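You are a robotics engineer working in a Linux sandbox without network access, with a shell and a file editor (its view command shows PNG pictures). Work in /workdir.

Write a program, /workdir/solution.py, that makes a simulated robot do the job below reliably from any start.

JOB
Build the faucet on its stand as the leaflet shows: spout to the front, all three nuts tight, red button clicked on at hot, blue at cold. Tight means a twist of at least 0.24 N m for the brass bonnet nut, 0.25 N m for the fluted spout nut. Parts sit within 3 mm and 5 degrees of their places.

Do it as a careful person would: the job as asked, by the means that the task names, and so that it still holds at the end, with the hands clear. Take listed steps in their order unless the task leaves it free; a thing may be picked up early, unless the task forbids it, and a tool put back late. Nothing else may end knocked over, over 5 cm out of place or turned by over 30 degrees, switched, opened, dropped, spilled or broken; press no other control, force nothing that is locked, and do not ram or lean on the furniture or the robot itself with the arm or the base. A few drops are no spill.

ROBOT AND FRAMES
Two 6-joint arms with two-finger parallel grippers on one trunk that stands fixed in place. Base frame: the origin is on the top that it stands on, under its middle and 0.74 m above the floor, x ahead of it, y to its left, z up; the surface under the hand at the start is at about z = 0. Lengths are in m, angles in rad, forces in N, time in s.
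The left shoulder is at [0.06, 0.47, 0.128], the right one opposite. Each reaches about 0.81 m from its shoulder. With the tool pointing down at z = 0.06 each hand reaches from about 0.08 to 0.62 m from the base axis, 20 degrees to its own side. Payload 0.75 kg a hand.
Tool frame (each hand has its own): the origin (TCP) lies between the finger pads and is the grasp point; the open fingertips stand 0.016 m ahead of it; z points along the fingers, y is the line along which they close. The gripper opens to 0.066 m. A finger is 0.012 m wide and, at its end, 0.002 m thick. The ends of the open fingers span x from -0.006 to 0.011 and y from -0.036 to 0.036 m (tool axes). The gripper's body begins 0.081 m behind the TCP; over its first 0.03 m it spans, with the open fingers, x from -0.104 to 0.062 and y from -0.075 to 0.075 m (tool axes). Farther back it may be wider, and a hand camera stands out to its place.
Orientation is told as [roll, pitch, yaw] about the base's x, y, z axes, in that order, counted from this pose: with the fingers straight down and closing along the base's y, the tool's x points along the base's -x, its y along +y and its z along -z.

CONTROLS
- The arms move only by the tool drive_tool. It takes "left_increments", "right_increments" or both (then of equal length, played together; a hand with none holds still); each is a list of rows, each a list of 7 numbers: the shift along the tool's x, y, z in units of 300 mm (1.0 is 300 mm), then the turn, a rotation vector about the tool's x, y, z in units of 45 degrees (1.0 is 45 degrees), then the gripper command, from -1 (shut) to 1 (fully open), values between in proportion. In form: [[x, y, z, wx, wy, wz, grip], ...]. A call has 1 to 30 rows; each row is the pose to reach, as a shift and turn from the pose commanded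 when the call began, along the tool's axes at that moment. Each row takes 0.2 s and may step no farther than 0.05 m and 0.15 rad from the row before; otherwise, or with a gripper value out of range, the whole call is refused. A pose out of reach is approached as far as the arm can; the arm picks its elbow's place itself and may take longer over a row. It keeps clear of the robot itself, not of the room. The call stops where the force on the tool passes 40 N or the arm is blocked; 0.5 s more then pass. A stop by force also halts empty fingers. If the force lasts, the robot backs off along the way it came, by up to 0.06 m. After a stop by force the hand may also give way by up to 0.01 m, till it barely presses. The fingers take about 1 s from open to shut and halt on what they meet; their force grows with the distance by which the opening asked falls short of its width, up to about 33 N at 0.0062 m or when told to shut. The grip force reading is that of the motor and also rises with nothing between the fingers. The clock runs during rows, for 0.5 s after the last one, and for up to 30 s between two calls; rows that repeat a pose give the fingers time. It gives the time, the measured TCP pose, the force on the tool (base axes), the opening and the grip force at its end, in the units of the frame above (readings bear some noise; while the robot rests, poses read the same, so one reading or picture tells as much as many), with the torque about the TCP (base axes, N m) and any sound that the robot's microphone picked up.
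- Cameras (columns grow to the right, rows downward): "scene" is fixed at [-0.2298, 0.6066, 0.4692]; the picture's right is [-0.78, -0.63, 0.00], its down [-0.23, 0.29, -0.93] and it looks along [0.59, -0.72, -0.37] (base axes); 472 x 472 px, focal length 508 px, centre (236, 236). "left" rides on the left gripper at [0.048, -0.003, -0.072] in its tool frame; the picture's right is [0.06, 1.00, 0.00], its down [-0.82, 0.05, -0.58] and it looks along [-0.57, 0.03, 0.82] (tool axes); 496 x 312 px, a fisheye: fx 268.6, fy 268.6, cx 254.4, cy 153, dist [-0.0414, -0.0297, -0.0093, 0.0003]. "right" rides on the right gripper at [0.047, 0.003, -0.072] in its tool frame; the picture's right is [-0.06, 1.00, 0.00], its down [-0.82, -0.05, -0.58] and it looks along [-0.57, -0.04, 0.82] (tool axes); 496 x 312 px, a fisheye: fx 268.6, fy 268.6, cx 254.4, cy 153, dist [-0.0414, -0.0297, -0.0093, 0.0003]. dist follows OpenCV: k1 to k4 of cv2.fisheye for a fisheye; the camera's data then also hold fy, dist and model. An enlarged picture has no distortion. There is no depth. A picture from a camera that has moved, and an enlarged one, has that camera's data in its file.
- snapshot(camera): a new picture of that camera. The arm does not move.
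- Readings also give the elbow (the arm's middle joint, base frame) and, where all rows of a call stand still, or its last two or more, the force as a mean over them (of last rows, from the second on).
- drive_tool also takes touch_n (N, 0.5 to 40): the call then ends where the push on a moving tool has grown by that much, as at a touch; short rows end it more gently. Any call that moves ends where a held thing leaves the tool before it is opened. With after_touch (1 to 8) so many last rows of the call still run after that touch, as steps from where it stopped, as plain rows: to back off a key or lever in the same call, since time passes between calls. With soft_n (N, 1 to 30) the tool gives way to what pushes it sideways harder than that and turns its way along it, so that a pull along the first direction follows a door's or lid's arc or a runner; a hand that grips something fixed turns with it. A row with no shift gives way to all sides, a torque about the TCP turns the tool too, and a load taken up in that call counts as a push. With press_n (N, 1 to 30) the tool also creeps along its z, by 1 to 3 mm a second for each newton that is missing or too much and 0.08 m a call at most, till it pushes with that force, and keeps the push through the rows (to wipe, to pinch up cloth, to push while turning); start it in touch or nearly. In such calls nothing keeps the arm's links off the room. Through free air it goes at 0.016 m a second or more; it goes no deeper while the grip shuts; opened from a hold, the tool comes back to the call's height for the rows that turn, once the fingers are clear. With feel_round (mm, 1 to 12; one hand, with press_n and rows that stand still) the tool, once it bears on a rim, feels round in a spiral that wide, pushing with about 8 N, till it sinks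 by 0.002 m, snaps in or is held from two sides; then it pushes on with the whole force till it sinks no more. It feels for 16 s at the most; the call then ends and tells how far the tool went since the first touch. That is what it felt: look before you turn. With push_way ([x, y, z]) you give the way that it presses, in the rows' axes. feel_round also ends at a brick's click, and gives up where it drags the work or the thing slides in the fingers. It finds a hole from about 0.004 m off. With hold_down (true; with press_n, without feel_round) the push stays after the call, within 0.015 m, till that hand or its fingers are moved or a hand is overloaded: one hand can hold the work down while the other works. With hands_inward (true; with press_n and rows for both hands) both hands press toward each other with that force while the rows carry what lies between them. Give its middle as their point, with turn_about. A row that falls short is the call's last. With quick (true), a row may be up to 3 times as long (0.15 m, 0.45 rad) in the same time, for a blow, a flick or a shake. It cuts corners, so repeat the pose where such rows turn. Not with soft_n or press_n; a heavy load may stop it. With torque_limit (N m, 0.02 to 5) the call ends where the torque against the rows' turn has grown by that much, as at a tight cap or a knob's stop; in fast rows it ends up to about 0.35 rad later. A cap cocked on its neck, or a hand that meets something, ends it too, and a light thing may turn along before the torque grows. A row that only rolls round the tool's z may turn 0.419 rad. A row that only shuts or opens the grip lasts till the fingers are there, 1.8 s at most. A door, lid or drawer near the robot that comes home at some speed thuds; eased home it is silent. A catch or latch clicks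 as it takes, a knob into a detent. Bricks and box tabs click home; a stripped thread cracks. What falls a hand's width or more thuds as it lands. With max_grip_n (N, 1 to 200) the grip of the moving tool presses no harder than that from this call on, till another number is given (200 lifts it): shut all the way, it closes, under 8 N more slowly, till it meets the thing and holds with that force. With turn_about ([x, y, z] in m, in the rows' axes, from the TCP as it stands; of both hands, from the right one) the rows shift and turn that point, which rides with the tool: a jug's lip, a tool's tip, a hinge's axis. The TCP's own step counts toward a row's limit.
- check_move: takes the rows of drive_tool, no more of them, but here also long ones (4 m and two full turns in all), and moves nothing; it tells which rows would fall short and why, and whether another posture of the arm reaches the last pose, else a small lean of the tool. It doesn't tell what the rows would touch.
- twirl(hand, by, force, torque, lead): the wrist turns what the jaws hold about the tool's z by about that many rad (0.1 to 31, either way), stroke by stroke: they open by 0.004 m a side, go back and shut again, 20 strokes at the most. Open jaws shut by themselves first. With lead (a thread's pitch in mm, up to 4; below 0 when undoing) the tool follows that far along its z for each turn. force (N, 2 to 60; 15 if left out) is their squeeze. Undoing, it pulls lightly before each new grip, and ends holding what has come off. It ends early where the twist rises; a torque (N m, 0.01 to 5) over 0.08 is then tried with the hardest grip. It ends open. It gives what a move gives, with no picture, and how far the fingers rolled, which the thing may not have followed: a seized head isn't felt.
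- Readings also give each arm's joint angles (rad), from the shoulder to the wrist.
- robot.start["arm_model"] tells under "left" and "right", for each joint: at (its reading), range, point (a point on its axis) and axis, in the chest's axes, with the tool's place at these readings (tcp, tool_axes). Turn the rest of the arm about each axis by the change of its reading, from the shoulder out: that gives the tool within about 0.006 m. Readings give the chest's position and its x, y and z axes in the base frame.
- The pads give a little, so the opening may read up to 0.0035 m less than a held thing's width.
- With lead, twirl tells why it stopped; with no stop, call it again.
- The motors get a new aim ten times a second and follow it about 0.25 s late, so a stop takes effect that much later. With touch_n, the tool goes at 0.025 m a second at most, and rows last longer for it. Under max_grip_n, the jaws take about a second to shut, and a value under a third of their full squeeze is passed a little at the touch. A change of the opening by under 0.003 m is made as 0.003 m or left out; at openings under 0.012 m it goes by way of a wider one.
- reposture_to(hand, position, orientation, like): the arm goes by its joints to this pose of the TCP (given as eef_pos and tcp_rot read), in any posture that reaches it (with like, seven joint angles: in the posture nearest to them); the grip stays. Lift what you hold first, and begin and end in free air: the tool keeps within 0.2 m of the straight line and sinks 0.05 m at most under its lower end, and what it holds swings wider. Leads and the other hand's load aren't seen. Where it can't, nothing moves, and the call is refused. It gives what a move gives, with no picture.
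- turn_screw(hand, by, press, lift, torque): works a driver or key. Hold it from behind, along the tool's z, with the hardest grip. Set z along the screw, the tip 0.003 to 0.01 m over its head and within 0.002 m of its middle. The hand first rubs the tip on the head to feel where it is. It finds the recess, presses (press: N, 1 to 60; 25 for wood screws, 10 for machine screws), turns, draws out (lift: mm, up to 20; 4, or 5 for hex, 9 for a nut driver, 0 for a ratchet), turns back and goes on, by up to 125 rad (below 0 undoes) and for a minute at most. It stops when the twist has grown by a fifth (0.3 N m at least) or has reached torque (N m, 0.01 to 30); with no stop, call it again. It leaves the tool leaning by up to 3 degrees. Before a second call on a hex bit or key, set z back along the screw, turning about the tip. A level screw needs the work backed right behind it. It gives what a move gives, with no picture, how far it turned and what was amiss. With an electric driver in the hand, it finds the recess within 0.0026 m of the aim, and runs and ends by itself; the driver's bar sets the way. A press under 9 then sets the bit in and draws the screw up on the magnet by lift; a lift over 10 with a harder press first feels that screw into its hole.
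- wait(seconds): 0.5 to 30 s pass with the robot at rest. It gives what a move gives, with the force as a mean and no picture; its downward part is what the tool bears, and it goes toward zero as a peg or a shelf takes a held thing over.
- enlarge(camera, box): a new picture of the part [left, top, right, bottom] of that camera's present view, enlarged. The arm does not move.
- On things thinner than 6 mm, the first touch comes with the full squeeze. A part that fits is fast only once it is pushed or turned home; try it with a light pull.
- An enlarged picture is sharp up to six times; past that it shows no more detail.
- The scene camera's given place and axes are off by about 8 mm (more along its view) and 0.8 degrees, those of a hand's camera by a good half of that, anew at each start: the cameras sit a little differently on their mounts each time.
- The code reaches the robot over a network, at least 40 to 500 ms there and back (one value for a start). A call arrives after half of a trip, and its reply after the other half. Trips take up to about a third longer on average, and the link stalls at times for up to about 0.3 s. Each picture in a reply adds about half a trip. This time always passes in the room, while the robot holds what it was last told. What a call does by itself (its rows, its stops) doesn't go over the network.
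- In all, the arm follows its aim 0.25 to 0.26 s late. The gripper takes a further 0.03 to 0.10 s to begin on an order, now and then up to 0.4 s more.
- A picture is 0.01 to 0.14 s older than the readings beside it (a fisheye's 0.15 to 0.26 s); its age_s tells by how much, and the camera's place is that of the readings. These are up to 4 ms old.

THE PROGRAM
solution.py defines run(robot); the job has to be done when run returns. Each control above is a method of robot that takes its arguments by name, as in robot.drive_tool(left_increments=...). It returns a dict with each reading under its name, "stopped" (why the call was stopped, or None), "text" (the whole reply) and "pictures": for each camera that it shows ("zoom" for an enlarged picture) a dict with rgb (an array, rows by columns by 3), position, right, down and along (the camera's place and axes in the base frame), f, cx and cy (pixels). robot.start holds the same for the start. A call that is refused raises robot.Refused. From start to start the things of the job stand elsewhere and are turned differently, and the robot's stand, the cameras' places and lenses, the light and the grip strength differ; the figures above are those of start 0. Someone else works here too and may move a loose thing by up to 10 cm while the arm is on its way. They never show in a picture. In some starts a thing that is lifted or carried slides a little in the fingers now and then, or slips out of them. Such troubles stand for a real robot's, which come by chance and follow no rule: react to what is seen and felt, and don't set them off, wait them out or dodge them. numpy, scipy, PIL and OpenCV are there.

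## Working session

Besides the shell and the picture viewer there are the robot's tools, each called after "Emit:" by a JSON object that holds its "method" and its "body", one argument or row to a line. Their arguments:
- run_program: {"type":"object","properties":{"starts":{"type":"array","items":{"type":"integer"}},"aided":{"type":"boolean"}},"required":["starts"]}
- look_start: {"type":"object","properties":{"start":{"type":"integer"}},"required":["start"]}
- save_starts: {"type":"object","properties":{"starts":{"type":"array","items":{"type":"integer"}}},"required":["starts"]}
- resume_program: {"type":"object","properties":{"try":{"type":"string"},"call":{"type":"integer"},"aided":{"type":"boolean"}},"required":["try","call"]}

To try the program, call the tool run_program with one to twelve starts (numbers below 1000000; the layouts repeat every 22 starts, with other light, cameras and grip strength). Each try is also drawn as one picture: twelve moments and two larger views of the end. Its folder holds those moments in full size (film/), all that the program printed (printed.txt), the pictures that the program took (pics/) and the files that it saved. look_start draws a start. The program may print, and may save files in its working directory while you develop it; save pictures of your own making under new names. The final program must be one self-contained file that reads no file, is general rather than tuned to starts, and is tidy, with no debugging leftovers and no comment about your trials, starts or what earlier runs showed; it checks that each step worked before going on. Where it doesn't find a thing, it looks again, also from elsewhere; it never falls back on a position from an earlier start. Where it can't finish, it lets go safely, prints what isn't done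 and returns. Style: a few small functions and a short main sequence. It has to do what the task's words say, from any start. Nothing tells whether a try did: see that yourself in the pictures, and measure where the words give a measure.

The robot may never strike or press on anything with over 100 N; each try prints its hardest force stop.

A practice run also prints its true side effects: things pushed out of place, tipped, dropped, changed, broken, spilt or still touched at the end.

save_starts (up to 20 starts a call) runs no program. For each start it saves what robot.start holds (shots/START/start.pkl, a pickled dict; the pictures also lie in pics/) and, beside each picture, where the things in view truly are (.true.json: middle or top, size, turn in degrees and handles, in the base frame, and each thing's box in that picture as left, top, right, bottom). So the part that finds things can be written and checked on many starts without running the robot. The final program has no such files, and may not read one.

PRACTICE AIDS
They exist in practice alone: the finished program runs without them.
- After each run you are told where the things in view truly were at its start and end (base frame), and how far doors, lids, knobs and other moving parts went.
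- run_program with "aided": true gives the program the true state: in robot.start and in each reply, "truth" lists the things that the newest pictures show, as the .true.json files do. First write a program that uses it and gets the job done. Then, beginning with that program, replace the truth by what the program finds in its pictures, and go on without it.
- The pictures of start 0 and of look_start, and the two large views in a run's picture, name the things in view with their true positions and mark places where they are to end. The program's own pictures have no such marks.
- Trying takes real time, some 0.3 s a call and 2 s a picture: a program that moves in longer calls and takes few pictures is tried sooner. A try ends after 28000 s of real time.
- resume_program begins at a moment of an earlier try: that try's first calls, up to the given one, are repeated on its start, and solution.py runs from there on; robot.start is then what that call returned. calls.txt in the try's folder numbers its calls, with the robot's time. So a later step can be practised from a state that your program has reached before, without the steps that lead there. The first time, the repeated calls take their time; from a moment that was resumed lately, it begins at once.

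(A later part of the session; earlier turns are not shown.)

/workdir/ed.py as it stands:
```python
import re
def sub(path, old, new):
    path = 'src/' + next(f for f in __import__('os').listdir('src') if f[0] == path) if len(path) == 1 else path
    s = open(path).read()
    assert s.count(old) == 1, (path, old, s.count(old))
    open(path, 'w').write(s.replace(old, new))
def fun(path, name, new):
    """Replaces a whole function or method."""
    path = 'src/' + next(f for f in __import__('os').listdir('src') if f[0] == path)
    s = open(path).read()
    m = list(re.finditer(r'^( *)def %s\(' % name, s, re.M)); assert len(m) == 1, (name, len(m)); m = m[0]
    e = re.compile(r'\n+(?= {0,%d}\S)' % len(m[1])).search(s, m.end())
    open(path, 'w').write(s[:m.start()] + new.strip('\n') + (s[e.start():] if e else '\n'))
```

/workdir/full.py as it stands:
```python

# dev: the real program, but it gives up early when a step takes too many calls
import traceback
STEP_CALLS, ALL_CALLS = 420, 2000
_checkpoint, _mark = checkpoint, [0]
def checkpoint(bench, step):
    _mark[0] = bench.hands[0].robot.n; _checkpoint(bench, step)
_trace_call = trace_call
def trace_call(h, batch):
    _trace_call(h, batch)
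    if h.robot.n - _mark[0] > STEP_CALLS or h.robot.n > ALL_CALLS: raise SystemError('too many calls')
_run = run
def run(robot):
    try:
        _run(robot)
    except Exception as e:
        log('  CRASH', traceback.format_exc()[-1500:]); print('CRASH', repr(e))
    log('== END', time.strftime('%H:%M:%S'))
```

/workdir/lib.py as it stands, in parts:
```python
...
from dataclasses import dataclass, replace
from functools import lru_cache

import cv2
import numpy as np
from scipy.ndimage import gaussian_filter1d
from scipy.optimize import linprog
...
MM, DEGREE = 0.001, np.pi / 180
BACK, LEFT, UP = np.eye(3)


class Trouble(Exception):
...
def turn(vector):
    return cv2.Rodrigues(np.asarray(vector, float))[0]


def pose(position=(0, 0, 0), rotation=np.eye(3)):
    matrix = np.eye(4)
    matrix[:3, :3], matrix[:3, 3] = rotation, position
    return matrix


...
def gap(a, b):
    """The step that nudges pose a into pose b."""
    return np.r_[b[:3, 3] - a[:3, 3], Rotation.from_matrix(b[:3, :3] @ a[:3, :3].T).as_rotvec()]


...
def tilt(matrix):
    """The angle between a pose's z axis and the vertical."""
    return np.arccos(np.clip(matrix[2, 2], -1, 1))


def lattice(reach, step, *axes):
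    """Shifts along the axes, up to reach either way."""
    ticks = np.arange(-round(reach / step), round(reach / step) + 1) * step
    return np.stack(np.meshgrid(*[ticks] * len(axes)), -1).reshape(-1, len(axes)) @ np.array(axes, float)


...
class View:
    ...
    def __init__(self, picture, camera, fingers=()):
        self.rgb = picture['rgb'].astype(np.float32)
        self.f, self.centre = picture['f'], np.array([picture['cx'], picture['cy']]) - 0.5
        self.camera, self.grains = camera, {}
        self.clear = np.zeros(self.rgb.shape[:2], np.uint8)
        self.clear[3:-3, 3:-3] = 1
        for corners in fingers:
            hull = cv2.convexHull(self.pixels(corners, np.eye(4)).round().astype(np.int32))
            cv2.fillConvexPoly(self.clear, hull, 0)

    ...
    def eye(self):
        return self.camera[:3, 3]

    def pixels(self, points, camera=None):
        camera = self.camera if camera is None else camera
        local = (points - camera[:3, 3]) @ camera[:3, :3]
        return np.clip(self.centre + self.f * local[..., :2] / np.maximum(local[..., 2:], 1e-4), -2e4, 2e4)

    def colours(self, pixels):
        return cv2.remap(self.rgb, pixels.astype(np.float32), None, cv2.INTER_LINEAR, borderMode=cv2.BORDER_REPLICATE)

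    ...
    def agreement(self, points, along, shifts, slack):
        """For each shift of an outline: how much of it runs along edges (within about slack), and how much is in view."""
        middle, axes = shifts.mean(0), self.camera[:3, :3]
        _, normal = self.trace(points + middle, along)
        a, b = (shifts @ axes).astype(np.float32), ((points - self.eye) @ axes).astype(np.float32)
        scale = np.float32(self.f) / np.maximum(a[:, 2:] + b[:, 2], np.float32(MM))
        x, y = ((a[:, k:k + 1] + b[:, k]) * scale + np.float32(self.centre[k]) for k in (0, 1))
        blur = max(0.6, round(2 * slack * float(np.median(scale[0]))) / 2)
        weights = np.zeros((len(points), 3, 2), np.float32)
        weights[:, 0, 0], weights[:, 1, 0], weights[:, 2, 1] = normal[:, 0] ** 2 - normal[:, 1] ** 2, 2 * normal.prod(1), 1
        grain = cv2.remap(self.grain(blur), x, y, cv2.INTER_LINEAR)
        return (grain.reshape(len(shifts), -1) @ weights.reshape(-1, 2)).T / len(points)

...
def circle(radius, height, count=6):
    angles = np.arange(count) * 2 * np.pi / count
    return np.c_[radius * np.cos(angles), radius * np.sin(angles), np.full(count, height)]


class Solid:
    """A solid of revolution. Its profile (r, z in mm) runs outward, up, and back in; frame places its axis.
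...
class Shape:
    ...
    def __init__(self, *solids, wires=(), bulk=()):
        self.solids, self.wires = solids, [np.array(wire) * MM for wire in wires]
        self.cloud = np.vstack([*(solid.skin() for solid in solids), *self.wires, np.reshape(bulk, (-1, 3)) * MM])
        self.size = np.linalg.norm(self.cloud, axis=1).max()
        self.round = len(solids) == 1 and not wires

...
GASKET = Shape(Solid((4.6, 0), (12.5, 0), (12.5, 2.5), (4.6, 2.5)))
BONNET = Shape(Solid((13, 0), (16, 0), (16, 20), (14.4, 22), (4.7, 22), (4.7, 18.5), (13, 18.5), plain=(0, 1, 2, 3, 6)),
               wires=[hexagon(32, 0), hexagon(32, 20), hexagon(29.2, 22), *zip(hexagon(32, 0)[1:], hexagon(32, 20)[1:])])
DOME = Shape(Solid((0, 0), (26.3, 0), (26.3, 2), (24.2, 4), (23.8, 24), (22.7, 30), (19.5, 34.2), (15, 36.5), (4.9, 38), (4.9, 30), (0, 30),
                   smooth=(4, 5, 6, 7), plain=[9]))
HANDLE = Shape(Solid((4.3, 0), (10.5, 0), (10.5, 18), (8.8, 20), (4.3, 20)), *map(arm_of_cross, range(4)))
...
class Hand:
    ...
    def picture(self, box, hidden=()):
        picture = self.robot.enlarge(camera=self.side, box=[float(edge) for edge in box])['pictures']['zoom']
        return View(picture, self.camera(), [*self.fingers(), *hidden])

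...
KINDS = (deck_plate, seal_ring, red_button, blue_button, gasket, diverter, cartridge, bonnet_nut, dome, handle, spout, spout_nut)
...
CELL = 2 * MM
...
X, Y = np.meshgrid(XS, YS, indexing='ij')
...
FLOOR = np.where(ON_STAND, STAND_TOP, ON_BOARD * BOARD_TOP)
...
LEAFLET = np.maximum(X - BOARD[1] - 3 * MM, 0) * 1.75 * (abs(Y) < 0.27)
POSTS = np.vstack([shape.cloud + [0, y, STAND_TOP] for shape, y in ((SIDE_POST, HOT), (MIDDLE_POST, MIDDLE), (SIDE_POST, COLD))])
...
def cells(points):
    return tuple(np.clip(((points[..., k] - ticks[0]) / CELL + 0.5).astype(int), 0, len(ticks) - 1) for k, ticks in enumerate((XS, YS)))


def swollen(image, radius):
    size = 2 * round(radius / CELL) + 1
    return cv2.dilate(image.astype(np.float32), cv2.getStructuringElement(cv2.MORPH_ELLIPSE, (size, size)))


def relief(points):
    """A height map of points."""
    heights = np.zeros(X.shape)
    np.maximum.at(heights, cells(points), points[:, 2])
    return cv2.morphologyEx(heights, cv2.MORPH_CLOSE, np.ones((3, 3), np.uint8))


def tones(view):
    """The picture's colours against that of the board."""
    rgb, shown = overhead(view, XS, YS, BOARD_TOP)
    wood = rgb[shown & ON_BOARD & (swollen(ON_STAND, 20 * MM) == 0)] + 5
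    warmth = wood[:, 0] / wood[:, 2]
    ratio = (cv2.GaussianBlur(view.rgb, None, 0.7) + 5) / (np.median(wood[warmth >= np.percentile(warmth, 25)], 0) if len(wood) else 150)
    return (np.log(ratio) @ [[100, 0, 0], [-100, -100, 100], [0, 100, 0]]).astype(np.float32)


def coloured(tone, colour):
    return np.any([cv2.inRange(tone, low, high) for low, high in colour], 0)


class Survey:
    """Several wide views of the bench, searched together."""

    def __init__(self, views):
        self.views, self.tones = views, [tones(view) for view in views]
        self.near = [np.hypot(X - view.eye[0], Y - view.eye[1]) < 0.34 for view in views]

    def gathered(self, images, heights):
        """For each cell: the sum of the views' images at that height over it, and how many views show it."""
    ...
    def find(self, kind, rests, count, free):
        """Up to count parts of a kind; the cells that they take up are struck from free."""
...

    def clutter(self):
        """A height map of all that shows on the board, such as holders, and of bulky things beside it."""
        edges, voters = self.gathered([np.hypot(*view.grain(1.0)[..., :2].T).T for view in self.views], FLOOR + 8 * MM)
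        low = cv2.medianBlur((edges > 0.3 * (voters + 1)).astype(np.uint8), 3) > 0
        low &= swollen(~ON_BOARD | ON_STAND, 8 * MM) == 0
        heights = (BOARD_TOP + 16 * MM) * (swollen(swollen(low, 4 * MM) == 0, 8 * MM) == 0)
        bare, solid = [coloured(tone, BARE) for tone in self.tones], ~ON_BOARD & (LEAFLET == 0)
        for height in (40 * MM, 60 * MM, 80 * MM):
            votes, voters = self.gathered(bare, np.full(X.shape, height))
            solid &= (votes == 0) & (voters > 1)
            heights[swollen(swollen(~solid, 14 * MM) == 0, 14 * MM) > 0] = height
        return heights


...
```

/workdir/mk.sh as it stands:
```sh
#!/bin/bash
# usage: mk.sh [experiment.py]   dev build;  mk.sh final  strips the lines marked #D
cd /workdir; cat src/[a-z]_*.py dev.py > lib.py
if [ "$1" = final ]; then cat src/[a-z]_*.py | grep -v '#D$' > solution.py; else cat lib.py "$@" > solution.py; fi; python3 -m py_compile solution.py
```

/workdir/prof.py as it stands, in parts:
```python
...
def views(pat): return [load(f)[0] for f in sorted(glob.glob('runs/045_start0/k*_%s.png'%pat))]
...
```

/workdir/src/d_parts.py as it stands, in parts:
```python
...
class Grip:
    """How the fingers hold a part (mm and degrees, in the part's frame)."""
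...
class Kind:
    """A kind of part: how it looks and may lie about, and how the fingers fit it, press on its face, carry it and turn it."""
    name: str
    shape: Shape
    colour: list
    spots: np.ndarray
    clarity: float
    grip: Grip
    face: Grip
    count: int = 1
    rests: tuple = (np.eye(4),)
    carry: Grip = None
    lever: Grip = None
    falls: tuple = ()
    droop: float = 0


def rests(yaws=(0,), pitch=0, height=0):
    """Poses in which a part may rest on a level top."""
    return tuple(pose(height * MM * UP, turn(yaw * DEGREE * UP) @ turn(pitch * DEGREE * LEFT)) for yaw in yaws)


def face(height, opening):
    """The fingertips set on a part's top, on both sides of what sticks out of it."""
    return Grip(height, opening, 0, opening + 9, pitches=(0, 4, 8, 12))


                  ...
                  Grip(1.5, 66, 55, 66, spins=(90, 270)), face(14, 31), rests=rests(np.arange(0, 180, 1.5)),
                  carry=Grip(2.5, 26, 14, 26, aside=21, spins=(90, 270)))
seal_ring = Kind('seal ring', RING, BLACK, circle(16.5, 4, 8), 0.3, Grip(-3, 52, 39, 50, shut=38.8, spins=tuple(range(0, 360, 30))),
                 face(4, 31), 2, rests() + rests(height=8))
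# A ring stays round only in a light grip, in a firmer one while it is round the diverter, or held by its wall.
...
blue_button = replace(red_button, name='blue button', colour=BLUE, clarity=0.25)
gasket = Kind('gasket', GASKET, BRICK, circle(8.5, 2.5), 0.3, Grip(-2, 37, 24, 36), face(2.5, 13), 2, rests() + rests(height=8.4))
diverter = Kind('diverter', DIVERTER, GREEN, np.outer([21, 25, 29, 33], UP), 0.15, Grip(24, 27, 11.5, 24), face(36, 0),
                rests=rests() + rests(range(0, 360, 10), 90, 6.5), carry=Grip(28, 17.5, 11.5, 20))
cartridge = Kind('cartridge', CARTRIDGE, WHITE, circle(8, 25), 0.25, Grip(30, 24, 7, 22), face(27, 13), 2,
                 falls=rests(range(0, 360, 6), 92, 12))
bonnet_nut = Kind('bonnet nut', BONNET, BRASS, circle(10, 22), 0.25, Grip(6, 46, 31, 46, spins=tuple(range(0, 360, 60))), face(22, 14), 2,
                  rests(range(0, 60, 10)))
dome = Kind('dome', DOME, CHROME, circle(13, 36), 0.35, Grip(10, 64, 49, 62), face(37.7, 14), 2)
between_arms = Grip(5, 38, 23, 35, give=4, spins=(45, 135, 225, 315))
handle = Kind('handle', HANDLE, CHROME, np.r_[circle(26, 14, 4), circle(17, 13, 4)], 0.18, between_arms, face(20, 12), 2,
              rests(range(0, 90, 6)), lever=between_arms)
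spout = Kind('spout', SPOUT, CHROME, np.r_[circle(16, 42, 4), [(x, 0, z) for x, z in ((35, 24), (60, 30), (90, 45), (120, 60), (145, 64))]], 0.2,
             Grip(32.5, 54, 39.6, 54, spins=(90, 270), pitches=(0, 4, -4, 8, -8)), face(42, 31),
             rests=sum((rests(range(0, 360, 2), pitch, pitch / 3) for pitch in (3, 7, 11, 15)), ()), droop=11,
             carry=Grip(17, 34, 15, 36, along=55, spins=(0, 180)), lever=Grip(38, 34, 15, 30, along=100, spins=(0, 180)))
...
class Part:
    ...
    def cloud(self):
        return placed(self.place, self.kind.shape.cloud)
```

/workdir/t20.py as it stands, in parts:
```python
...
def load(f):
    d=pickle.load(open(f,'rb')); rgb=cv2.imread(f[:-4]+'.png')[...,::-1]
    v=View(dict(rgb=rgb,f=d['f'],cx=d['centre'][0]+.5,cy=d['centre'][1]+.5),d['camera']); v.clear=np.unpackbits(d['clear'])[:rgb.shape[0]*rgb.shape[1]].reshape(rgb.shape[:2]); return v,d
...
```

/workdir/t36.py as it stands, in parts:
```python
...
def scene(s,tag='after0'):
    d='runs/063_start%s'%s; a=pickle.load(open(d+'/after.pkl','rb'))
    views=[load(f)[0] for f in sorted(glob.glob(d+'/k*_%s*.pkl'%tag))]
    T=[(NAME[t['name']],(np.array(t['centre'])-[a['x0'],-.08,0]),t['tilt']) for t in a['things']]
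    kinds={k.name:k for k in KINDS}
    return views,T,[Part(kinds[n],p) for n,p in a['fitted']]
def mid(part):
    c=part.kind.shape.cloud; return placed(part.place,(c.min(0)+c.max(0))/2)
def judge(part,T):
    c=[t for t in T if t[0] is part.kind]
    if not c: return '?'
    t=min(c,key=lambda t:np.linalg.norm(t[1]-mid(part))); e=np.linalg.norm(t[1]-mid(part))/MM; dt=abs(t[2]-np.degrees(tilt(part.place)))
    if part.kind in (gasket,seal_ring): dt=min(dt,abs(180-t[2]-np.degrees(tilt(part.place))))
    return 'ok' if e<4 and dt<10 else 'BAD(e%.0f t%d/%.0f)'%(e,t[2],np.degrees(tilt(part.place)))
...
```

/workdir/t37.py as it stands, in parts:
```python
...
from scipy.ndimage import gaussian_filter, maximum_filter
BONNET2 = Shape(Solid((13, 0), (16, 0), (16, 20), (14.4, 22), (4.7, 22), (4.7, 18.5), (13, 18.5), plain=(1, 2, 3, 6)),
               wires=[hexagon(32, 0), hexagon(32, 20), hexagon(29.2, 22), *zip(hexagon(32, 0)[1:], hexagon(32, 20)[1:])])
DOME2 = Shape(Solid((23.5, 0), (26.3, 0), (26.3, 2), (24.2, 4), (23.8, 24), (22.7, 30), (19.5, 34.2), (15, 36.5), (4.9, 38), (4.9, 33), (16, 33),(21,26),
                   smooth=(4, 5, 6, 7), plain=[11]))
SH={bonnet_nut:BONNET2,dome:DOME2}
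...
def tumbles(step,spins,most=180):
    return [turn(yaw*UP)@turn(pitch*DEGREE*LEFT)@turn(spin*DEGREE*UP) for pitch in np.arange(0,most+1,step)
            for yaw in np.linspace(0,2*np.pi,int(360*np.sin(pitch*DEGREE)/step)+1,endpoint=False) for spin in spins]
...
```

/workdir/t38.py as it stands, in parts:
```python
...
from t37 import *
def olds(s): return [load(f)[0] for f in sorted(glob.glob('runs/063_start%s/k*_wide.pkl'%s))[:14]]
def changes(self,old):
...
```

```bash
cd /workdir && cat t36.py t20.py | head -60; ls /tmp/first*.pkl; python3 - <<'E'
import pickle,glob,numpy as np
for s in (58,59,60,61,62,63,64,66,67,68,69,70):
    try: d=pickle.load(open('runs/063_start%d/after.pkl'%s,'rb'))
    except Exception as e: print(s,e); continue
    drops=[l.split('DROP ')[1].rsplit(' ',1)[0] for l in open('runs/063_start%d/dev.log'%s) if l.startswith('== DROP')]
    print(s,drops)
    print('    ','; '.join('%s %s t%.0f'%(t['name'].split()[-1] if 'nut' not in t['name'] else t['name'].split()[1],((np.array(t['centre'])-[d['x0'],-0.08,0])*1000).round().astype(int),t['tilt']) for t in d['things'] if t.get('tilt',0)>8 and 'shirt' not in t['name']).replace('  ',' ').replace('[ ','['))
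E
```

```text
# first-pass finder on the after views, against the truth
import sys,glob,time,pickle; import lib; from lib import *
from t20 import load
Survey.__init__=lib._init; Survey.clutter=lib._clutter
NAME={'chrome deck plate':deck_plate,'spout seal ring':seal_ring,'red index button':red_button,'blue index button':blue_button,'fiber gasket':gasket,'spray diverter':diverter,'valve cartridge':cartridge,'brass bonnet nut':bonnet_nut,'chrome dome':dome,'cross handle':handle,'swing spout':spout}
def scene(s,tag='after0'):
    d='runs/063_start%s'%s; a=pickle.load(open(d+'/after.pkl','rb'))
    views=[load(f)[0] for f in sorted(glob.glob(d+'/k*_%s*.pkl'%tag))]
    T=[(NAME[t['name']],(np.array(t['centre'])-[a['x0'],-.08,0]),t['tilt']) for t in a['things']]
    kinds={k.name:k for k in KINDS}
    return views,T,[Part(kinds[n],p) for n,p in a['fitted']]
def mid(part):
    c=part.kind.shape.cloud; return placed(part.place,(c.min(0)+c.max(0))/2)
def judge(part,T):
    c=[t for t in T if t[0] is part.kind]
    if not c: return '?'
    t=min(c,key=lambda t:np.linalg.norm(t[1]-mid(part))); e=np.linalg.norm(t[1]-mid(part))/MM; dt=abs(t[2]-np.degrees(tilt(part.place)))
    if part.kind in (gasket,seal_ring): dt=min(dt,abs(180-t[2]-np.degrees(tilt(part.place))))
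    return 'ok' if e<4 and dt<10 else 'BAD(e%.0f t%d/%.0f)'%(e,t[2],np.degrees(tilt(part.place)))
if __name__=='__main__':
  for s in sys.argv[1:]:
    views,T,fitted=scene(s); seen=Survey(views); loose=[]; out=[]; t0=time.time()
    free=(LEAFLET==0)&(swollen(relief(POSTS),2*MM)==0)
    for kind in KINDS:
        missing=kind.count-sum(p.kind is kind for p in fitted)
        parts=seen.find(kind,kind.rests,missing,free) if missing else []
        loose+=parts
        out+=['%s %s'%(kind.name,judge(p,T)) for p in parts if judge(p,T) not in ('ok','?')]+['-'+kind.name]*(missing-len(parts))
    pickle.dump([(p.kind.name,p.place) for p in loose],open('/tmp/first%s.pkl'%s,'wb'))
    print(s,'%.0fs'%(time.time()-t0),'; '.join(out),flush=True)
# where the post shows in the picture of the held ring
import sys,glob,re,pickle; from lib import *
import lib; lib.log=lambda *a:None
def load(f):
    d=pickle.load(open(f,'rb')); rgb=cv2.imread(f[:-4]+'.png')[...,::-1]
    v=View(dict(rgb=rgb,f=d['f'],cx=d['centre'][0]+.5,cy=d['centre'][1]+.5),d['camera']); v.clear=np.unpackbits(d['clear'])[:rgb.shape[0]*rgb.shape[1]].reshape(rgb.shape[:2]); return v,d
TOP=Shape(Solid((0,60),(13,60),(13,73.7),(12,76.7),(7.4,76.7),(7.4,60),smooth=[2],plain=[1,5]))
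def mask(v,place):
    for a in range(24):
        pts=np.array([[r*np.cos(t),r*np.sin(t),z] for t in np.array([a,a+1])*np.pi/12 for r in (12.8,20.3) for z in (-.3,4.3)])*MM
        cv2.fillConvexPoly(v.clear,cv2.convexHull(v.pixels(placed(place,pts)).round().astype(np.int32)),0)
ims=[];rows=[]
if __name__=='__main__':
  for d in sorted(glob.glob('runs/06[01]_start*')+glob.glob('runs/059_start*')):
    L=open(d+'/dev.log').read().split('\n')
    for i,l in enumerate(L):
        m=re.search(r'held seal ring (k\d+) \((\S+) (\S+) (\S+) .*TRUE d\[([^\]]*)\]',l)
        if not m or not 130<float(m[4])<145 or abs(float(m[2]))>6: continue
        dt=np.array(m[5].split(),float)
        post=None
        for l2 in L[i+1:i+9]:
            m2=re.search(r'pre seal ring (k\d+) \((\S+) (\S+) (\S+) .*TRUE d\[([^\]]*)\] z(\d+) y\S+ t(\d+)',l2)
            if m2:
                if int(m2[7])<4: post=np.array([m2[2],m2[3]],float)+np.array(m2[5].split(),float)[:2]
                v2,_=load(glob.glob(d+'/'+m2[1]+'*.pkl')[0]); p2,c2=match(v2,TOP,upright(0,0,STAND_TOP),lattice(3*MM,.5*MM,BACK,LEFT),np.zeros((1,3)))
                break
        else: continue
        v,dd=load(glob.glob(d+'/'+m[1]+'*.pkl')[0]); mask(v,dd['place'])
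        p,c=match(v,TOP,upright(0,0,STAND_TOP),lattice(3*MM,.5*MM,BACK,LEFT),np.zeros((1,3)))
        need=None if post is None else post-dt[:2]
/tmp/first58.pkl
/tmp/first59.pkl
/tmp/first60.pkl
/tmp/first61.pkl
/tmp/first62.pkl
/tmp/first63.pkl
/tmp/first64.pkl
/tmp/first66.pkl
/tmp/first67.pkl
/tmp/first68.pkl
/tmp/first69.pkl
/tmp/first70.pkl
58 ['bonnet nut', 'spout nut', 'dome', 'handle', 'blue button', 'gasket', 'cartridge']
     cartridge [-37 165 41] t48; handle [-52 171 30] t46
59 ['bonnet nut', 'spout nut', 'handle', 'blue button', 'gasket', 'spout']
     handle [-101 251  12] t13; gasket [-7 -233  21] t40; spout [-181  29  16] t90; bonnet [-1 172 23] t180
60 ['bonnet nut', 'spout nut', 'handle', 'gasket', 'cartridge']
     handle [72 270 22] t180; cartridge [169 -127  26] t81
61 ['bonnet nut', 'spout nut', 'dome', 'handle', 'red button', 'gasket', 'cartridge']
     gasket [-39 248 24] t60; ring [-31 30 55] t143; dome [-2 -228  31] t180; handle [32 -195  22] t180; bonnet [-23 236 28] t24
62 ['bonnet nut', 'spout nut', 'dome', 'handle', 'blue button', 'gasket', 'spout']
     gasket [-33 174 20] t37; dome [10 234 37] t90; handle [-107 184  12] t12; spout [-173 -26  18] t107
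63 ['spout nut', 'dome', 'handle', 'blue button', 'gasket', 'cartridge']
     dome [16 197 31] t180; cartridge [ 9 -169  26] t81; gasket [-26 -223  14] t180
64 ['bonnet nut', 'spout nut', 'dome', 'handle', 'red button', 'gasket', 'cartridge']
     handle [-17 180 26] t31; dome [74 -222  37] t90; bonnet [-9 -190  23] t180
66 ['bonnet nut', 'spout nut', 'dome', 'handle', 'blue button', 'gasket', 'cartridge']
     cartridge [-44 199 48] t9; handle [-22 178 33] t123; cartridge [-50 -160  34] t65; bonnet [-15 -166  28] t90
67 ['bonnet nut', 'spout nut', 'dome', 'handle', 'blue button', 'gasket', 'cartridge']
     cartridge [-16 196 37] t56; dome [19 225 31] t180; handle [-104 321  12] t13; gasket [-46 -172  20] t141; handle [-3 -187  34] t68; bonnet [-23 220 28] t24
68 ['bonnet nut', 'spout nut', 'dome', 'handle', 'red button', 'gasket', 'spout']
     gasket [22 171 14] t180; dome [68 -218  37] t90; spout [-170  39  16] t90; button [-22 137 49] t180; bonnet [-13 -222  28] t90
69 ['bonnet nut', 'spout nut', 'dome', 'handle', 'red button', 'gasket', 'cartridge']
     cartridge [-14 -132  77] t20; gasket [-12 -188  23] t59; handle [14 -205  22] t180
70 ['bonnet nut', 'spout nut', 'dome', 'handle', 'gasket', 'cartridge']
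     cartridge [-48 205 29] t101; handle [-105  48  13] t160
```

```bash
cd /workdir && for d in runs/05[789]_* runs/06[014]_*; do awk -v d=${d:5} '/^== STEP/{s=$3; k=$4" "$5} /TROUBLE.*(left the tool|not in the fingers)/{ if (k !~ /seal/) printf "%s step %s %s: %s\n", d, s, k, substr($0,11,60)}' $d/dev.log; done; echo; for d in runs/05[789]_* runs/06[014]_*; do echo -n "${d:5:3}/${d:14}:$(tail -1 $d/printed.txt | cut -c1-14); "; done; ./st 064_start89 9 16 170;  ./st 064_start89 11 16 170
```

```text
058_start48 step 13 dome y=102: the left hand was stopped: stopped in row 21 (left hand): th
058_start48 step 13 dome y=102: the left hand was stopped: stopped in row 17 (left hand): th
058_start49 step 0 deck plate: the right hand was stopped: stopped in row 5 (right hand): t
058_start49 step 3 gasket y=102: the left hand was stopped: stopped in row 2 (left hand): the
058_start49 step 3 gasket y=102: the right hand was stopped: stopped in row 2 (right hand): t
058_start50 step 11 spout nut: the spout is not in the fingers
058_start54 step 7 diverter y=0: the diverter is not in the fingers
059_start57 step 9 spout y=0: the right hand was stopped: stopped in row 18 (right hand): 
059_start57 step 11 spout nut: the spout nut is not in the fingers
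059_start57 step 14 handle y=102: the left hand was stopped: stopped in row 6 (left hand): the
060_start59 step 6 bonnet nut: the left hand was stopped: stopped in row 7 (left hand): the
060_start62 step 2 cartridge y=102: the cartridge is not in the fingers
060_start65 step 5 bonnet nut: the right hand was stopped: stopped in row 7 (right hand): t
060_start69 step 7 diverter y=0: the diverter is not in the fingers
060_start69 step 7 diverter y=0: the diverter is not in the fingers
060_start69 step 7 diverter y=0: the diverter is not in the fingers
060_start69 step 7 diverter y=0: the diverter is not in the fingers
060_start69 step 7 diverter y=0: the diverter is not in the fingers
061_start75 step 11 spout nut: the right hand was stopped: stopped in row 2 (right hand): t
061_start76 step 6 bonnet nut: the left hand was stopped: stopped in row 6 (left hand): the
061_start77 step 5 bonnet nut: the right hand was stopped: stopped in row 15 (right hand): 
061_start81 step 13 dome y=102: the left hand was stopped: stopped in row 5 (left hand): the
064_start89 step 9 spout y=0: the left hand was stopped: stopped in row 8 (left hand): the
064_start89 step 11 spout nut: the right hand was stopped: stopped in row 10 (right hand): 

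057/32:AttributeError; 057/33:the seal ring ; 057/34:AttributeError; 057/36:AttributeError; 057/37:AttributeError; 057/38:AttributeError; 057/39:AttributeError; 057/40:AttributeError; 057/41:the deck plate; 057/42:AttributeError; 058/44:no seal ring i; 058/45:the right hand; 058/46:the handle doe; 058/47:the blue butto; 058/48:the handle doe; 058/49:the handle doe; 058/50:no blue button; 058/51:the right hand; 058/52:; 058/53:the blue butto; 058/54:the diverter c; 058/55:the right hand; 059/56:The faucet is ; 059/57:The faucet is ; 060/58:The faucet is ; 060/59:The faucet is ; 060/60:The faucet is ; 060/61:The faucet is ; 060/62:The faucet is ; 060/63:The faucet is ; 060/64:The faucet is ; 060/65:The faucet is ; 060/66:The faucet is ; 060/67:The faucet is ; 060/68:The faucet is ; 060/69:Stopped: the d; 061/70:The faucet is ; 061/71:The faucet is ; 061/72:The faucet is ; 061/73:The faucet is ; 061/74:The faucet is ; 061/75:CRASH SystemEr; 061/76:CRASH SystemEr; 061/77:CRASH SystemEr; 061/78:The faucet is ; 061/79:The faucet is ; 061/80:The faucet is ; 061/81:The faucet is ; 064/82:The faucet is ; 064/83:The faucet is ; 064/84:The faucet is ; 064/85:The faucet is ; 064/86:The faucet is ; 064/87:The faucet is ; 064/88:The faucet is ; 064/89:CRASH SystemEr; 064/90:CRASH SystemEr; 064/91:The faucet is ; 064/92:The faucet is ; 064/93:Stopped: the r; == STEP 9 spout y=0 call 732 t=1281 21:54:40 cpu 43 rss 423
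 plan spout left 6.7 (150.0 225.1 43.6 h-90 l5) -> (-148.4 49.2 26.6 h-60 l3)
 pre spout k037 (149.3 170.3 13.0 y90 t4.3) moved [-0.7 -1.7 0. 0.5] c 0.56 TRUE d[0.2 1.3 2.9] z3 y-90 t3 slide [0.1 -0. ]
 settle 1.7/-0.1 0.9/0.2
 settle 1.1/-0.6
 reach [-0.9 0.6 -0.6 -0. -0. 0.2] [2.9 -1.7 5.1]
 shut [-0.6 0.7 -1.9] w 15.6 f 33.0
 #744 drive_tool: stopped in row 8 (left hand): the held thing left the tool
 TROUBLE the left hand was stopped: stopped in row 8 (left hand): the held thing left the tool
 restate [0.3 -0.6 1. -0.2 -0.1 -0. ] [4. -2.2 1.9] True
 plan spout left 13.0 (148.1 225.9 44.3 h94 l9) -> (-171.9 15.1 26.9 h-150 l1)
 pre spout k052 (151.7 165.0 13.0 y92 t15.4) moved [-0.3 -5. -0. -1.5] c 0.61 TRUE d[-0.5 2.6 18.2] z3 y-88 t3 slide [0.1 -0.2]
 plan spout left 12.0 (148.4 224.8 31.4 h-88 l15) -> (-149.2 50.6 26.5 h-60 l11)
 pre spout k053 (149.1 164.7 13.0 y92 t12.5) moved [-2.5 -0.2 0. -0.9] c 0.42 TRUE d[-0.1 3.5 14.1] z3 y-88 t3 slide [0.1 -0.3]
 settle 1.3/-1.4 0.5/-0.7
 settle 0.1/-0.0
== STEP 11 spout nut y=0 call 912 t=1644 22:02:23 cpu 74 rss 423
 plan spout nut right 3.1 (111.8 -179.5 36.0 h15 l0) -> (0.9 1.6 136.3 h60 l0)
 pre spout nut k062 (110.5 -180.9 12.0 y-0 t0.0) moved [0.5 -0.9 0. -0. ] c 0.42 TRUE none slide [0.2 -0.3]
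 settle 1.5/0.2 0.5/-0.2
 settle 0.1/0.4
 reach [-0. 0.1 0.4 -0.1 0.1 0. ] [2.8 1. 5.2]
 shut [-0.2 0.1 -0.3] w 37.2 f 32.7
 #923 drive_tool: stopped in row 10 (right hand): the held thing left the tool
 TROUBLE the right hand was stopped: stopped in row 10 (right hand): the held thing left the tool
 restate [0.3 -0.1 0.4 -0.1 -0.1 -0. ] [3.7 2.7 0.5] True
 plan spout nut right 3.2 (111.0 -178.4 36.0 h60 l0) -> (1.0 1.6 136.3 h60 l0)
 pre spout nut k077 (110.3 -180.0 12.0 y-0 t0.0) moved [0.3 -0. 0. -0. ] c 0.41 TRUE none slide [0.3 0.2]
 settle 1.0/-2.2
 settle 1.3/0.4
 reach [-0.2 1.3 0.4 -0. 0.1 -0.1] [2.4 1.5 4.6]
 shut [0.1 1.1 0.1] w 38.4 f 32.3
```

```bash
cd /workdir && free -m && cat t14.py && python3 -c "
from PIL import Image; import glob
print(Image.open(sorted(glob.glob('runs/064_start82/k*_wide.png'))[0]).size)"
```

```text
               total        used        free      shared  buff/cache   available
Mem:            3984         410        3517          13         322        3574
Swap:              0           0           0
import sys, glob, lib
from lib import *
from t10 import load
lib.log = lambda *a: None
for r in sys.argv[1:]:
    run = glob.glob('runs/' + r)[0]
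    S = Survey([load(f) for f in sorted(glob.glob(run + '/k*_wide.png'))[:14]])
    free = (LEAFLET == 0) & (swollen(relief(POSTS), 2 * MM) == 0)
    for k in KINDS:
        for p in S.find(k, k.rests, k.count, free):
            if k in (handle, diverter, spout) or tilt(p.place) > 0.01: print(r, k.name, brief(p.place))
    S.clutter()
(496, 496)
```

```bash
cd /workdir && python3 - <<'E'
from ed import *
sub('a', "self.rgb = picture['rgb'].astype(np.float32)", "self.rgb = picture['rgb']")
sub('a', "cv2.remap(self.rgb, pixels", "cv2.remap(np.float32(self.rgb), pixels")
fun('a', 'grain', '''
    def smooth(self):
        return cv2.GaussianBlur(np.float32(self.rgb), None, 0.7)

    def grain(self, blur):
        """How clearly an edge runs through each pixel, as a vector at twice its normal's angle, and whether the pixel is clear.

        To save memory, these are bytes, with 128 for 0 and 255 for 1.
        """
        if blur not in self.grains:
            dx, dy = (cv2.Sobel(self.smooth(), -1, *order, scale=1 / 8) for order in ((1, 0), (0, 1)))
            grain = np.dstack([(dx * dx - dy * dy).sum(2), 2 * (dx * dy).sum(2)]) * self.clear[..., None]
            grain /= (dx * dx + dy * dy).sum(2, keepdims=True) + 40
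            self.grains[blur] = np.uint8(np.dstack([cv2.GaussianBlur(grain, None, blur), self.clear]) * 127 + 128.5)
        return self.grains[blur]
''')
sub('a', """        grain = cv2.remap(self.grain(blur), x, y, cv2.INTER_LINEAR)
        return (grain.reshape(len(shifts), -1) @ weights.reshape(-1, 2)).T / len(points)""",
"""        grain = cv2.remap(self.grain(blur), x, y, cv2.INTER_LINEAR, borderValue=(128, 128, 128)) - np.float32(128)
        return (grain.reshape(len(shifts), -1) @ weights.reshape(-1, 2)).T / (127 * len(points))""")
sub('e', "(cv2.GaussianBlur(view.rgb, None, 0.7) + 5)", "(view.smooth() + 5)")
sub('e', ".astype(np.float32)\n\n\ndef coloured", ".round().astype(np.int16)\n\n\ndef coloured")
sub('e', "[np.hypot(*view.grain(1.0)[..., :2].T).T for view in self.views]", "(np.linalg.norm(view.grain(1.0)[..., :2] - 128.0, axis=2) / 127 for view in self.views)")
E
cat > t42.py <<'E'
import sys, glob, time, resource, lib
from lib import *
from t20 import load
lib.log = lambda *a: print(*a)
Survey.__init__=lib._init; Survey.clutter=lib._clutter
run = glob.glob('runs/' + sys.argv[1])[0]
print('rss',resource.getrusage(0).ru_maxrss/1024); t0=time.time()
S = Survey([load(f)[0] for f in sorted(glob.glob(run + '/k*_wide.pkl'))[:14]])
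free = (LEAFLET == 0) & (swollen(relief(POSTS), 2 * MM) == 0)
for k in KINDS: S.find(k, k.rests, k.count, free); print('      rss',resource.getrusage(0).ru_maxrss//1024)
print((S.clutter()>0).sum(), time.time()-t0,[list(v.grains) for v in S.views[:3]])
print('rss',resource.getrusage(0).ru_maxrss/1024)
E
./mk.sh full.py; python3 t42.py 064_start82 > /tmp/new.txt; sed -n '/STEP 0/,/STEP 1/p' runs/064_start82/dev.log | grep found | head -24 > /tmp/old.txt; grep -v rss /tmp/new.txt | paste - /tmp/old.txt | sed 's/  */ /g'; grep rss /tmp/new.txt | tr '\n' ' '
```

```text
 found deck plate 0.56 (120.0 0.0 12.0 y0 t0.0) 	 found deck plate 0.56 (120.0 0.0 12.0 y0 t0.0) 
 found seal ring 0.66 (152.0 -244.0 20.0 y0 t0.0) 	 found seal ring 0.66 (152.0 -244.0 20.0 y0 t0.0) 
 found seal ring 0.63 (152.0 -316.0 20.0 y0 t0.0) 	 found seal ring 0.63 (152.0 -316.0 20.0 y0 t0.0) 
 found red button 0.63 (92.0 264.0 12.0 y0 t0.0) 	 found red button 0.63 (92.0 264.0 12.0 y0 t0.0) 
 found blue button 0.70 (84.0 200.0 12.0 y0 t0.0) 	 found blue button 0.70 (84.0 200.0 12.0 y0 t0.0) 
 found gasket 0.59 (-44.0 252.0 20.4 y0 t0.0) 	 found gasket 0.58 (-44.0 252.0 20.4 y0 t0.0) 
 found gasket 0.56 (-44.0 -252.0 20.4 y0 t0.0) 	 found gasket 0.56 (-44.0 -252.0 20.4 y0 t0.0) 
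 found diverter 0.39 (96.0 -250.0 12.0 y0 t0.0) 	 found diverter 0.39 (96.0 -250.0 12.0 y0 t0.0) 
 found cartridge 0.44 (-42.0 -196.0 12.0 y0 t0.0) 	 found cartridge 0.44 (-42.0 -196.0 12.0 y0 t0.0) 
 found cartridge 0.43 (-42.0 196.0 12.0 y0 t0.0) 	 found cartridge 0.42 (-42.0 196.0 12.0 y0 t0.0) 
 found bonnet nut 0.48 (-38.0 314.0 12.0 y0 t0.0) 	 found bonnet nut 0.48 (-38.0 314.0 12.0 y0 t0.0) 
 found bonnet nut 0.45 (-38.0 -316.0 12.0 y0 t0.0) 	 found bonnet nut 0.45 (-38.0 -316.0 12.0 y0 t0.0) 
 found dome 0.53 (28.0 208.0 12.0 y0 t0.0) 	 found dome 0.53 (28.0 208.0 12.0 y0 t0.0) 
 found dome 0.47 (26.0 -208.0 12.0 y0 t0.0) 	 found dome 0.48 (26.0 -208.0 12.0 y0 t0.0) 
 found handle 0.31 (72.0 -320.0 12.0 y72 t0.0) 	 found handle 0.31 (72.0 -320.0 12.0 y72 t0.0) 
 found handle 0.30 (40.0 298.0 12.0 y0 t0.0) 	 found handle 0.30 (40.0 298.0 12.0 y0 t0.0) 
 found spout 0.46 (150.0 172.0 13.0 y90 t3.0) 	 found spout 0.46 (150.0 172.0 13.0 y90 t3.0) 
 found spout 0.20 (158.0 -140.0 17.0 y90 t15.0) SPARE	 found spout 0.20 (158.0 -140.0 17.0 y90 t15.0) SPARE
 found spout nut 0.38 (110.0 -180.0 12.0 y0 t0.0) 	 found spout nut 0.38 (110.0 -180.0 12.0 y0 t0.0) 
18500 18.922497987747192 [[1.0, 1.5, 0.6, 2.0, 2.5], [0.6, 1.0, 1.5, 2.0, 2.5, 3.0], [0.6, 1.0, 1.5]]	 found deck plate 0.55 (90.0 8.0 12.0 y178 t0.0) 
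	 found deck plate 0.36 (152.0 -144.0 12.0 y178 t0.0) SPARE
	 found seal ring 0.67 (152.0 -244.0 20.0 y0 t0.0) 
	 found seal ring 0.64 (150.0 -316.0 20.0 y0 t0.0) 
	 found red button 0.63 (92.0 264.0 12.0 y0 t0.0) 
rss 104.84765625       rss 200       rss 203       rss 203       rss 203       rss 203       rss 205       rss 205       rss 205       rss 206       rss 212       rss 220       rss 220 rss 227.1953125 
```

```bash
cd /workdir && python3 - <<'E'
from ed import *
sub('a', "from scipy.ndimage import gaussian_filter1d", "from scipy.ndimage import gaussian_filter, gaussian_filter1d")
sub('b', "(13, 18.5), plain=(0, 1, 2, 3, 6))", "(13, 18.5), plain=(1, 2, 3, 6))")
sub('b', """Solid((0, 0), (26.3, 0), (26.3, 2), (24.2, 4), (23.8, 24), (22.7, 30), (19.5, 34.2), (15, 36.5), (4.9, 38), (4.9, 30), (0, 30),
                   smooth=(4, 5, 6, 7), plain=[9]))""", """Solid((23.5, 0), (26.3, 0), (26.3, 2), (24.2, 4), (23.8, 24), (22.7, 30), (19.5, 34.2), (15, 36.5), (4.9, 38),
                   (4.9, 33), (16, 33), (21, 26), smooth=(4, 5, 6, 7), plain=(9, 10, 11)))""")
sub('b', """        self.round = """, """        self.middle = self.cloud.mean(0)
        self.radius = np.linalg.norm(self.cloud - self.middle, axis=1).max()
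        self.round = """)
sub('d', """    falls: tuple = ()
""", """    flip: Grip = None
    tips: float = 180
""")
sub('d', """face(27, 13), 2,
                 falls=rests(range(0, 360, 6), 92, 12))""", "face(27, 13), 2)")
sub('d', "rests(range(0, 60, 10)))", "rests(range(0, 60, 10)), flip=Grip(6, 48, 34, 48, give=5, spins=tuple(range(30, 360, 60))))")
sub('d', "face(37.7, 14), 2)", "face(37.7, 14), 2, flip=Grip(10, 64, 50, 64, give=4.5))")
sub('d', "aside=21, spins=(90, 270)))", "aside=21, spins=(90, 270)), tips=0)")
sub('d', "rests() + rests(height=8))", "rests() + rests(height=8), tips=90)")
sub('d', "rests() + rests(height=8.4))", "rests() + rests(height=8.4), tips=90)")
sub('d', "lever=between_arms)", "lever=between_arms, tips=90)")
sub('d', "droop=11,", "droop=11, tips=0,")
sub('e', '''    def clutter(self):''', '''    def news(self, earlier):
        """For each view: where it differs from the nearest of the earlier ones."""
        for view, tone in zip(self.views, self.tones):
            before = min(earlier, key=lambda other: np.linalg.norm(gap(other.camera, view.camera)))
            corners = view.eye * [1, 1, 0] + circle(0.05, 0.02, 4)
            warp = cv2.getPerspectiveTransform(*(np.float32(seen.pixels(corners)) for seen in (before, view)))
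            change = np.float32(tone - cv2.warpPerspective(tones(before), warp, tone.shape[1::-1]))
            yield np.linalg.norm(cv2.GaussianBlur(change, None, 1) * [1, 1, 0.5], axis=2) > 18

    def lumps(self, kind, earlier, heights):
        """The places where most of the kind's colour has newly come to lie on the heights."""
        images = [coloured(tone, kind.colour) & new for tone, new in zip(self.tones, self.news(earlier))]
        layers, blur = [], kind.shape.cloud[:, 0].max() / 2
        for height in np.arange(2, 46, 4) * MM:
            votes, voters = self.gathered(images, FLOOR + height)
            layers.append(np.float32(votes / (voters + 1)) ** 2 * (FLOOR + height > heights))
        mass = gaussian_filter(np.array(layers), blur / np.array([6 * MM, CELL, CELL])).max(0)
        peaks = np.flatnonzero((mass == swollen(mass, 20 * MM)) & (mass > mass.max() / 6))
        return [(mass.flat[k], np.array([X.flat[k], Y.flat[k], 0])) for k in sorted(peaks, key=lambda k: -mass.flat[k])[:3]]

    def clearest(self, shape, axes, middles):
        """Of these places for a shape's middle: how clearly it shows at the best, that place, and the axes."""
        clarity = self.clarity(shape, pose(rotation=axes), middles - axes @ shape.middle)
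        return clarity.max(), middles[clarity.argmax()], axes

    def lying(self, kind, spot, heights):
        """The part that shows best near a spot on the heights, turned any way, and how clearly."""
        shape, shifts, rough, fine = kind.shape, spot + lattice(14 * MM, 2 * MM, BACK, LEFT), [], []
        for axes in tumbles(kind):
            points = (shape.cloud[::len(shape.cloud) // 200 + 1] - shape.middle) @ axes.T
            lifts = (heights[cells(points + shifts[:, None])] - points[:, 2]).max(1, keepdims=True)
            rough.append(self.clearest(shape, axes, np.vstack([shifts + (lifts + more * MM) * UP for more in (-1, 3, 7)])))
        for best in sorted(rough, key=first)[-6:]:
            for size in np.array([2, 2, 1, 1, 0.5]) * MM:
                middles, turns = best[1] + lattice(size, size, BACK, LEFT, UP), [0 * UP, *np.eye(3), *-np.eye(3)]
                best = max((self.clearest(shape, turn(way * 1.2 * size / shape.radius) @ best[2], middles) for way in turns), key=first)
            fine.append(best)
        clarity, middle, axes = max(fine, key=first)
        return Part(kind, pose(middle - axes @ shape.middle, axes)), clarity

    def clutter(self):''')
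sub('e', '''class Survey:''', '''def tumbles(kind):
    """Axes for all the ways in which a fallen part may be turned."""
    step = min(15 * DEGREE, 6.5 * MM / kind.shape.radius)
    spins = [np.eye(3)] if kind.shape.round else [rest[:3, :3] for rest in kind.rests[::3]]
    return [turn(yaw * UP) @ turn(pitch * LEFT) @ spin for pitch in np.linspace(0, kind.tips * DEGREE, int(kind.tips * DEGREE / step) + 2)
            for yaw in np.linspace(0, 2 * np.pi, int(2 * np.pi * np.sin(pitch) / step) + 1, endpoint=False) for spin in spins]


class Survey:''')
sub('a', "from functools import lru_cache\n", "from functools import lru_cache\nfrom operator import itemgetter\n")
sub('a', "BACK, LEFT, UP = np.eye(3)\n", "BACK, LEFT, UP = np.eye(3)\nfirst = itemgetter(0)\n")
E
grep -n "first" src/*.py | grep -v '"""' | cut -c1-140
cat > t43.py <<'E'
# fallen-part finder of src on all dropped kinds
from t36 import *
kinds={k.name:k for k in KINDS}
def olds(s): return [load(f)[0] for f in sorted(glob.glob('runs/063_start%s/k*_wide.pkl'%s))[:14]]
for s in map(int,sys.argv[1:]):
    views,T,fitted=scene(s); seen=Survey(views); loose=[Part(kinds[n],p) for n,p in pickle.load(open('/tmp/first%s.pkl'%s,'rb'))]
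    drops=[l.split('DROP ')[1].rsplit(' ',1)[0] for l in open('runs/063_start%d/dev.log'%s) if l.startswith('== DROP')]
    earlier=olds(s); res=[]
    for kind in [kinds[n] for n in drops]+[seal_ring]*(s==61):
        if not kind.tips: continue
        t0=time.time()
        known=[p for p in loose if p.kind is not kind and judge(p,T)=='ok']+fitted
        heights=np.maximum.reduce([FLOOR,LEAFLET,relief(np.vstack([POSTS,*[p.cloud() for p in known]]))])
        support=np.maximum(FLOOR,relief(fitted[0].cloud()))
        out=[]
        for v,seed in seen.lumps(kind,earlier,swollen(heights,2*MM)+(LEAFLET>0)):
            p,c=seen.lying(kind,seed,support)
            d=min([np.linalg.norm(t[1]-mid(p)) for t in T if t[0] is kind] or [9])/MM
            res.append((kind.name,v,c,p.place))
            out.append('v%.2f c%.2f %s t%.0f'%(v,c,judge(p,T) if d<30 else 'x%s'%(mid(p)/MM).round().astype(int),np.degrees(tilt(p.place))))
        print(s,kind.name,[t[2] for t in T if t[0] is kind],'%.0fs'%(time.time()-t0),'; '.join(out).replace('  ',' ').replace('[ ','['),flush=True)
    pickle.dump(res,open('/tmp/fallen%d.pkl'%s,'wb'))
E
```

```text
src/a_geometry.py:16:first = itemgetter(0)
src/c_hand.py:216:        for first in range(0, len(queue), 30):
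src/c_hand.py:217:            start, batch = invert(self.chain.forward(self.order)[0]), queue[first:first + 30]
src/d_parts.py:95:# The kinds that are surest to be known come first.
src/e_scene.py:151:        for best in sorted(rough, key=first)[-6:]:
src/e_scene.py:154:                best = max((self.clearest(shape, turn(way * 1.2 * size / shape.radius) @ best[2], middles) for way in tur
src/e_scene.py:156:        clarity, middle, axes = max(fine, key=first)
src/g_skills.py:239:    first = bearing(hand.arm(part.place)) + 135 * DEGREE
src/g_skills.py:243:        tool = pose(position, pointing(first + wrapped(flat - first, 60 * DEGREE)))
```

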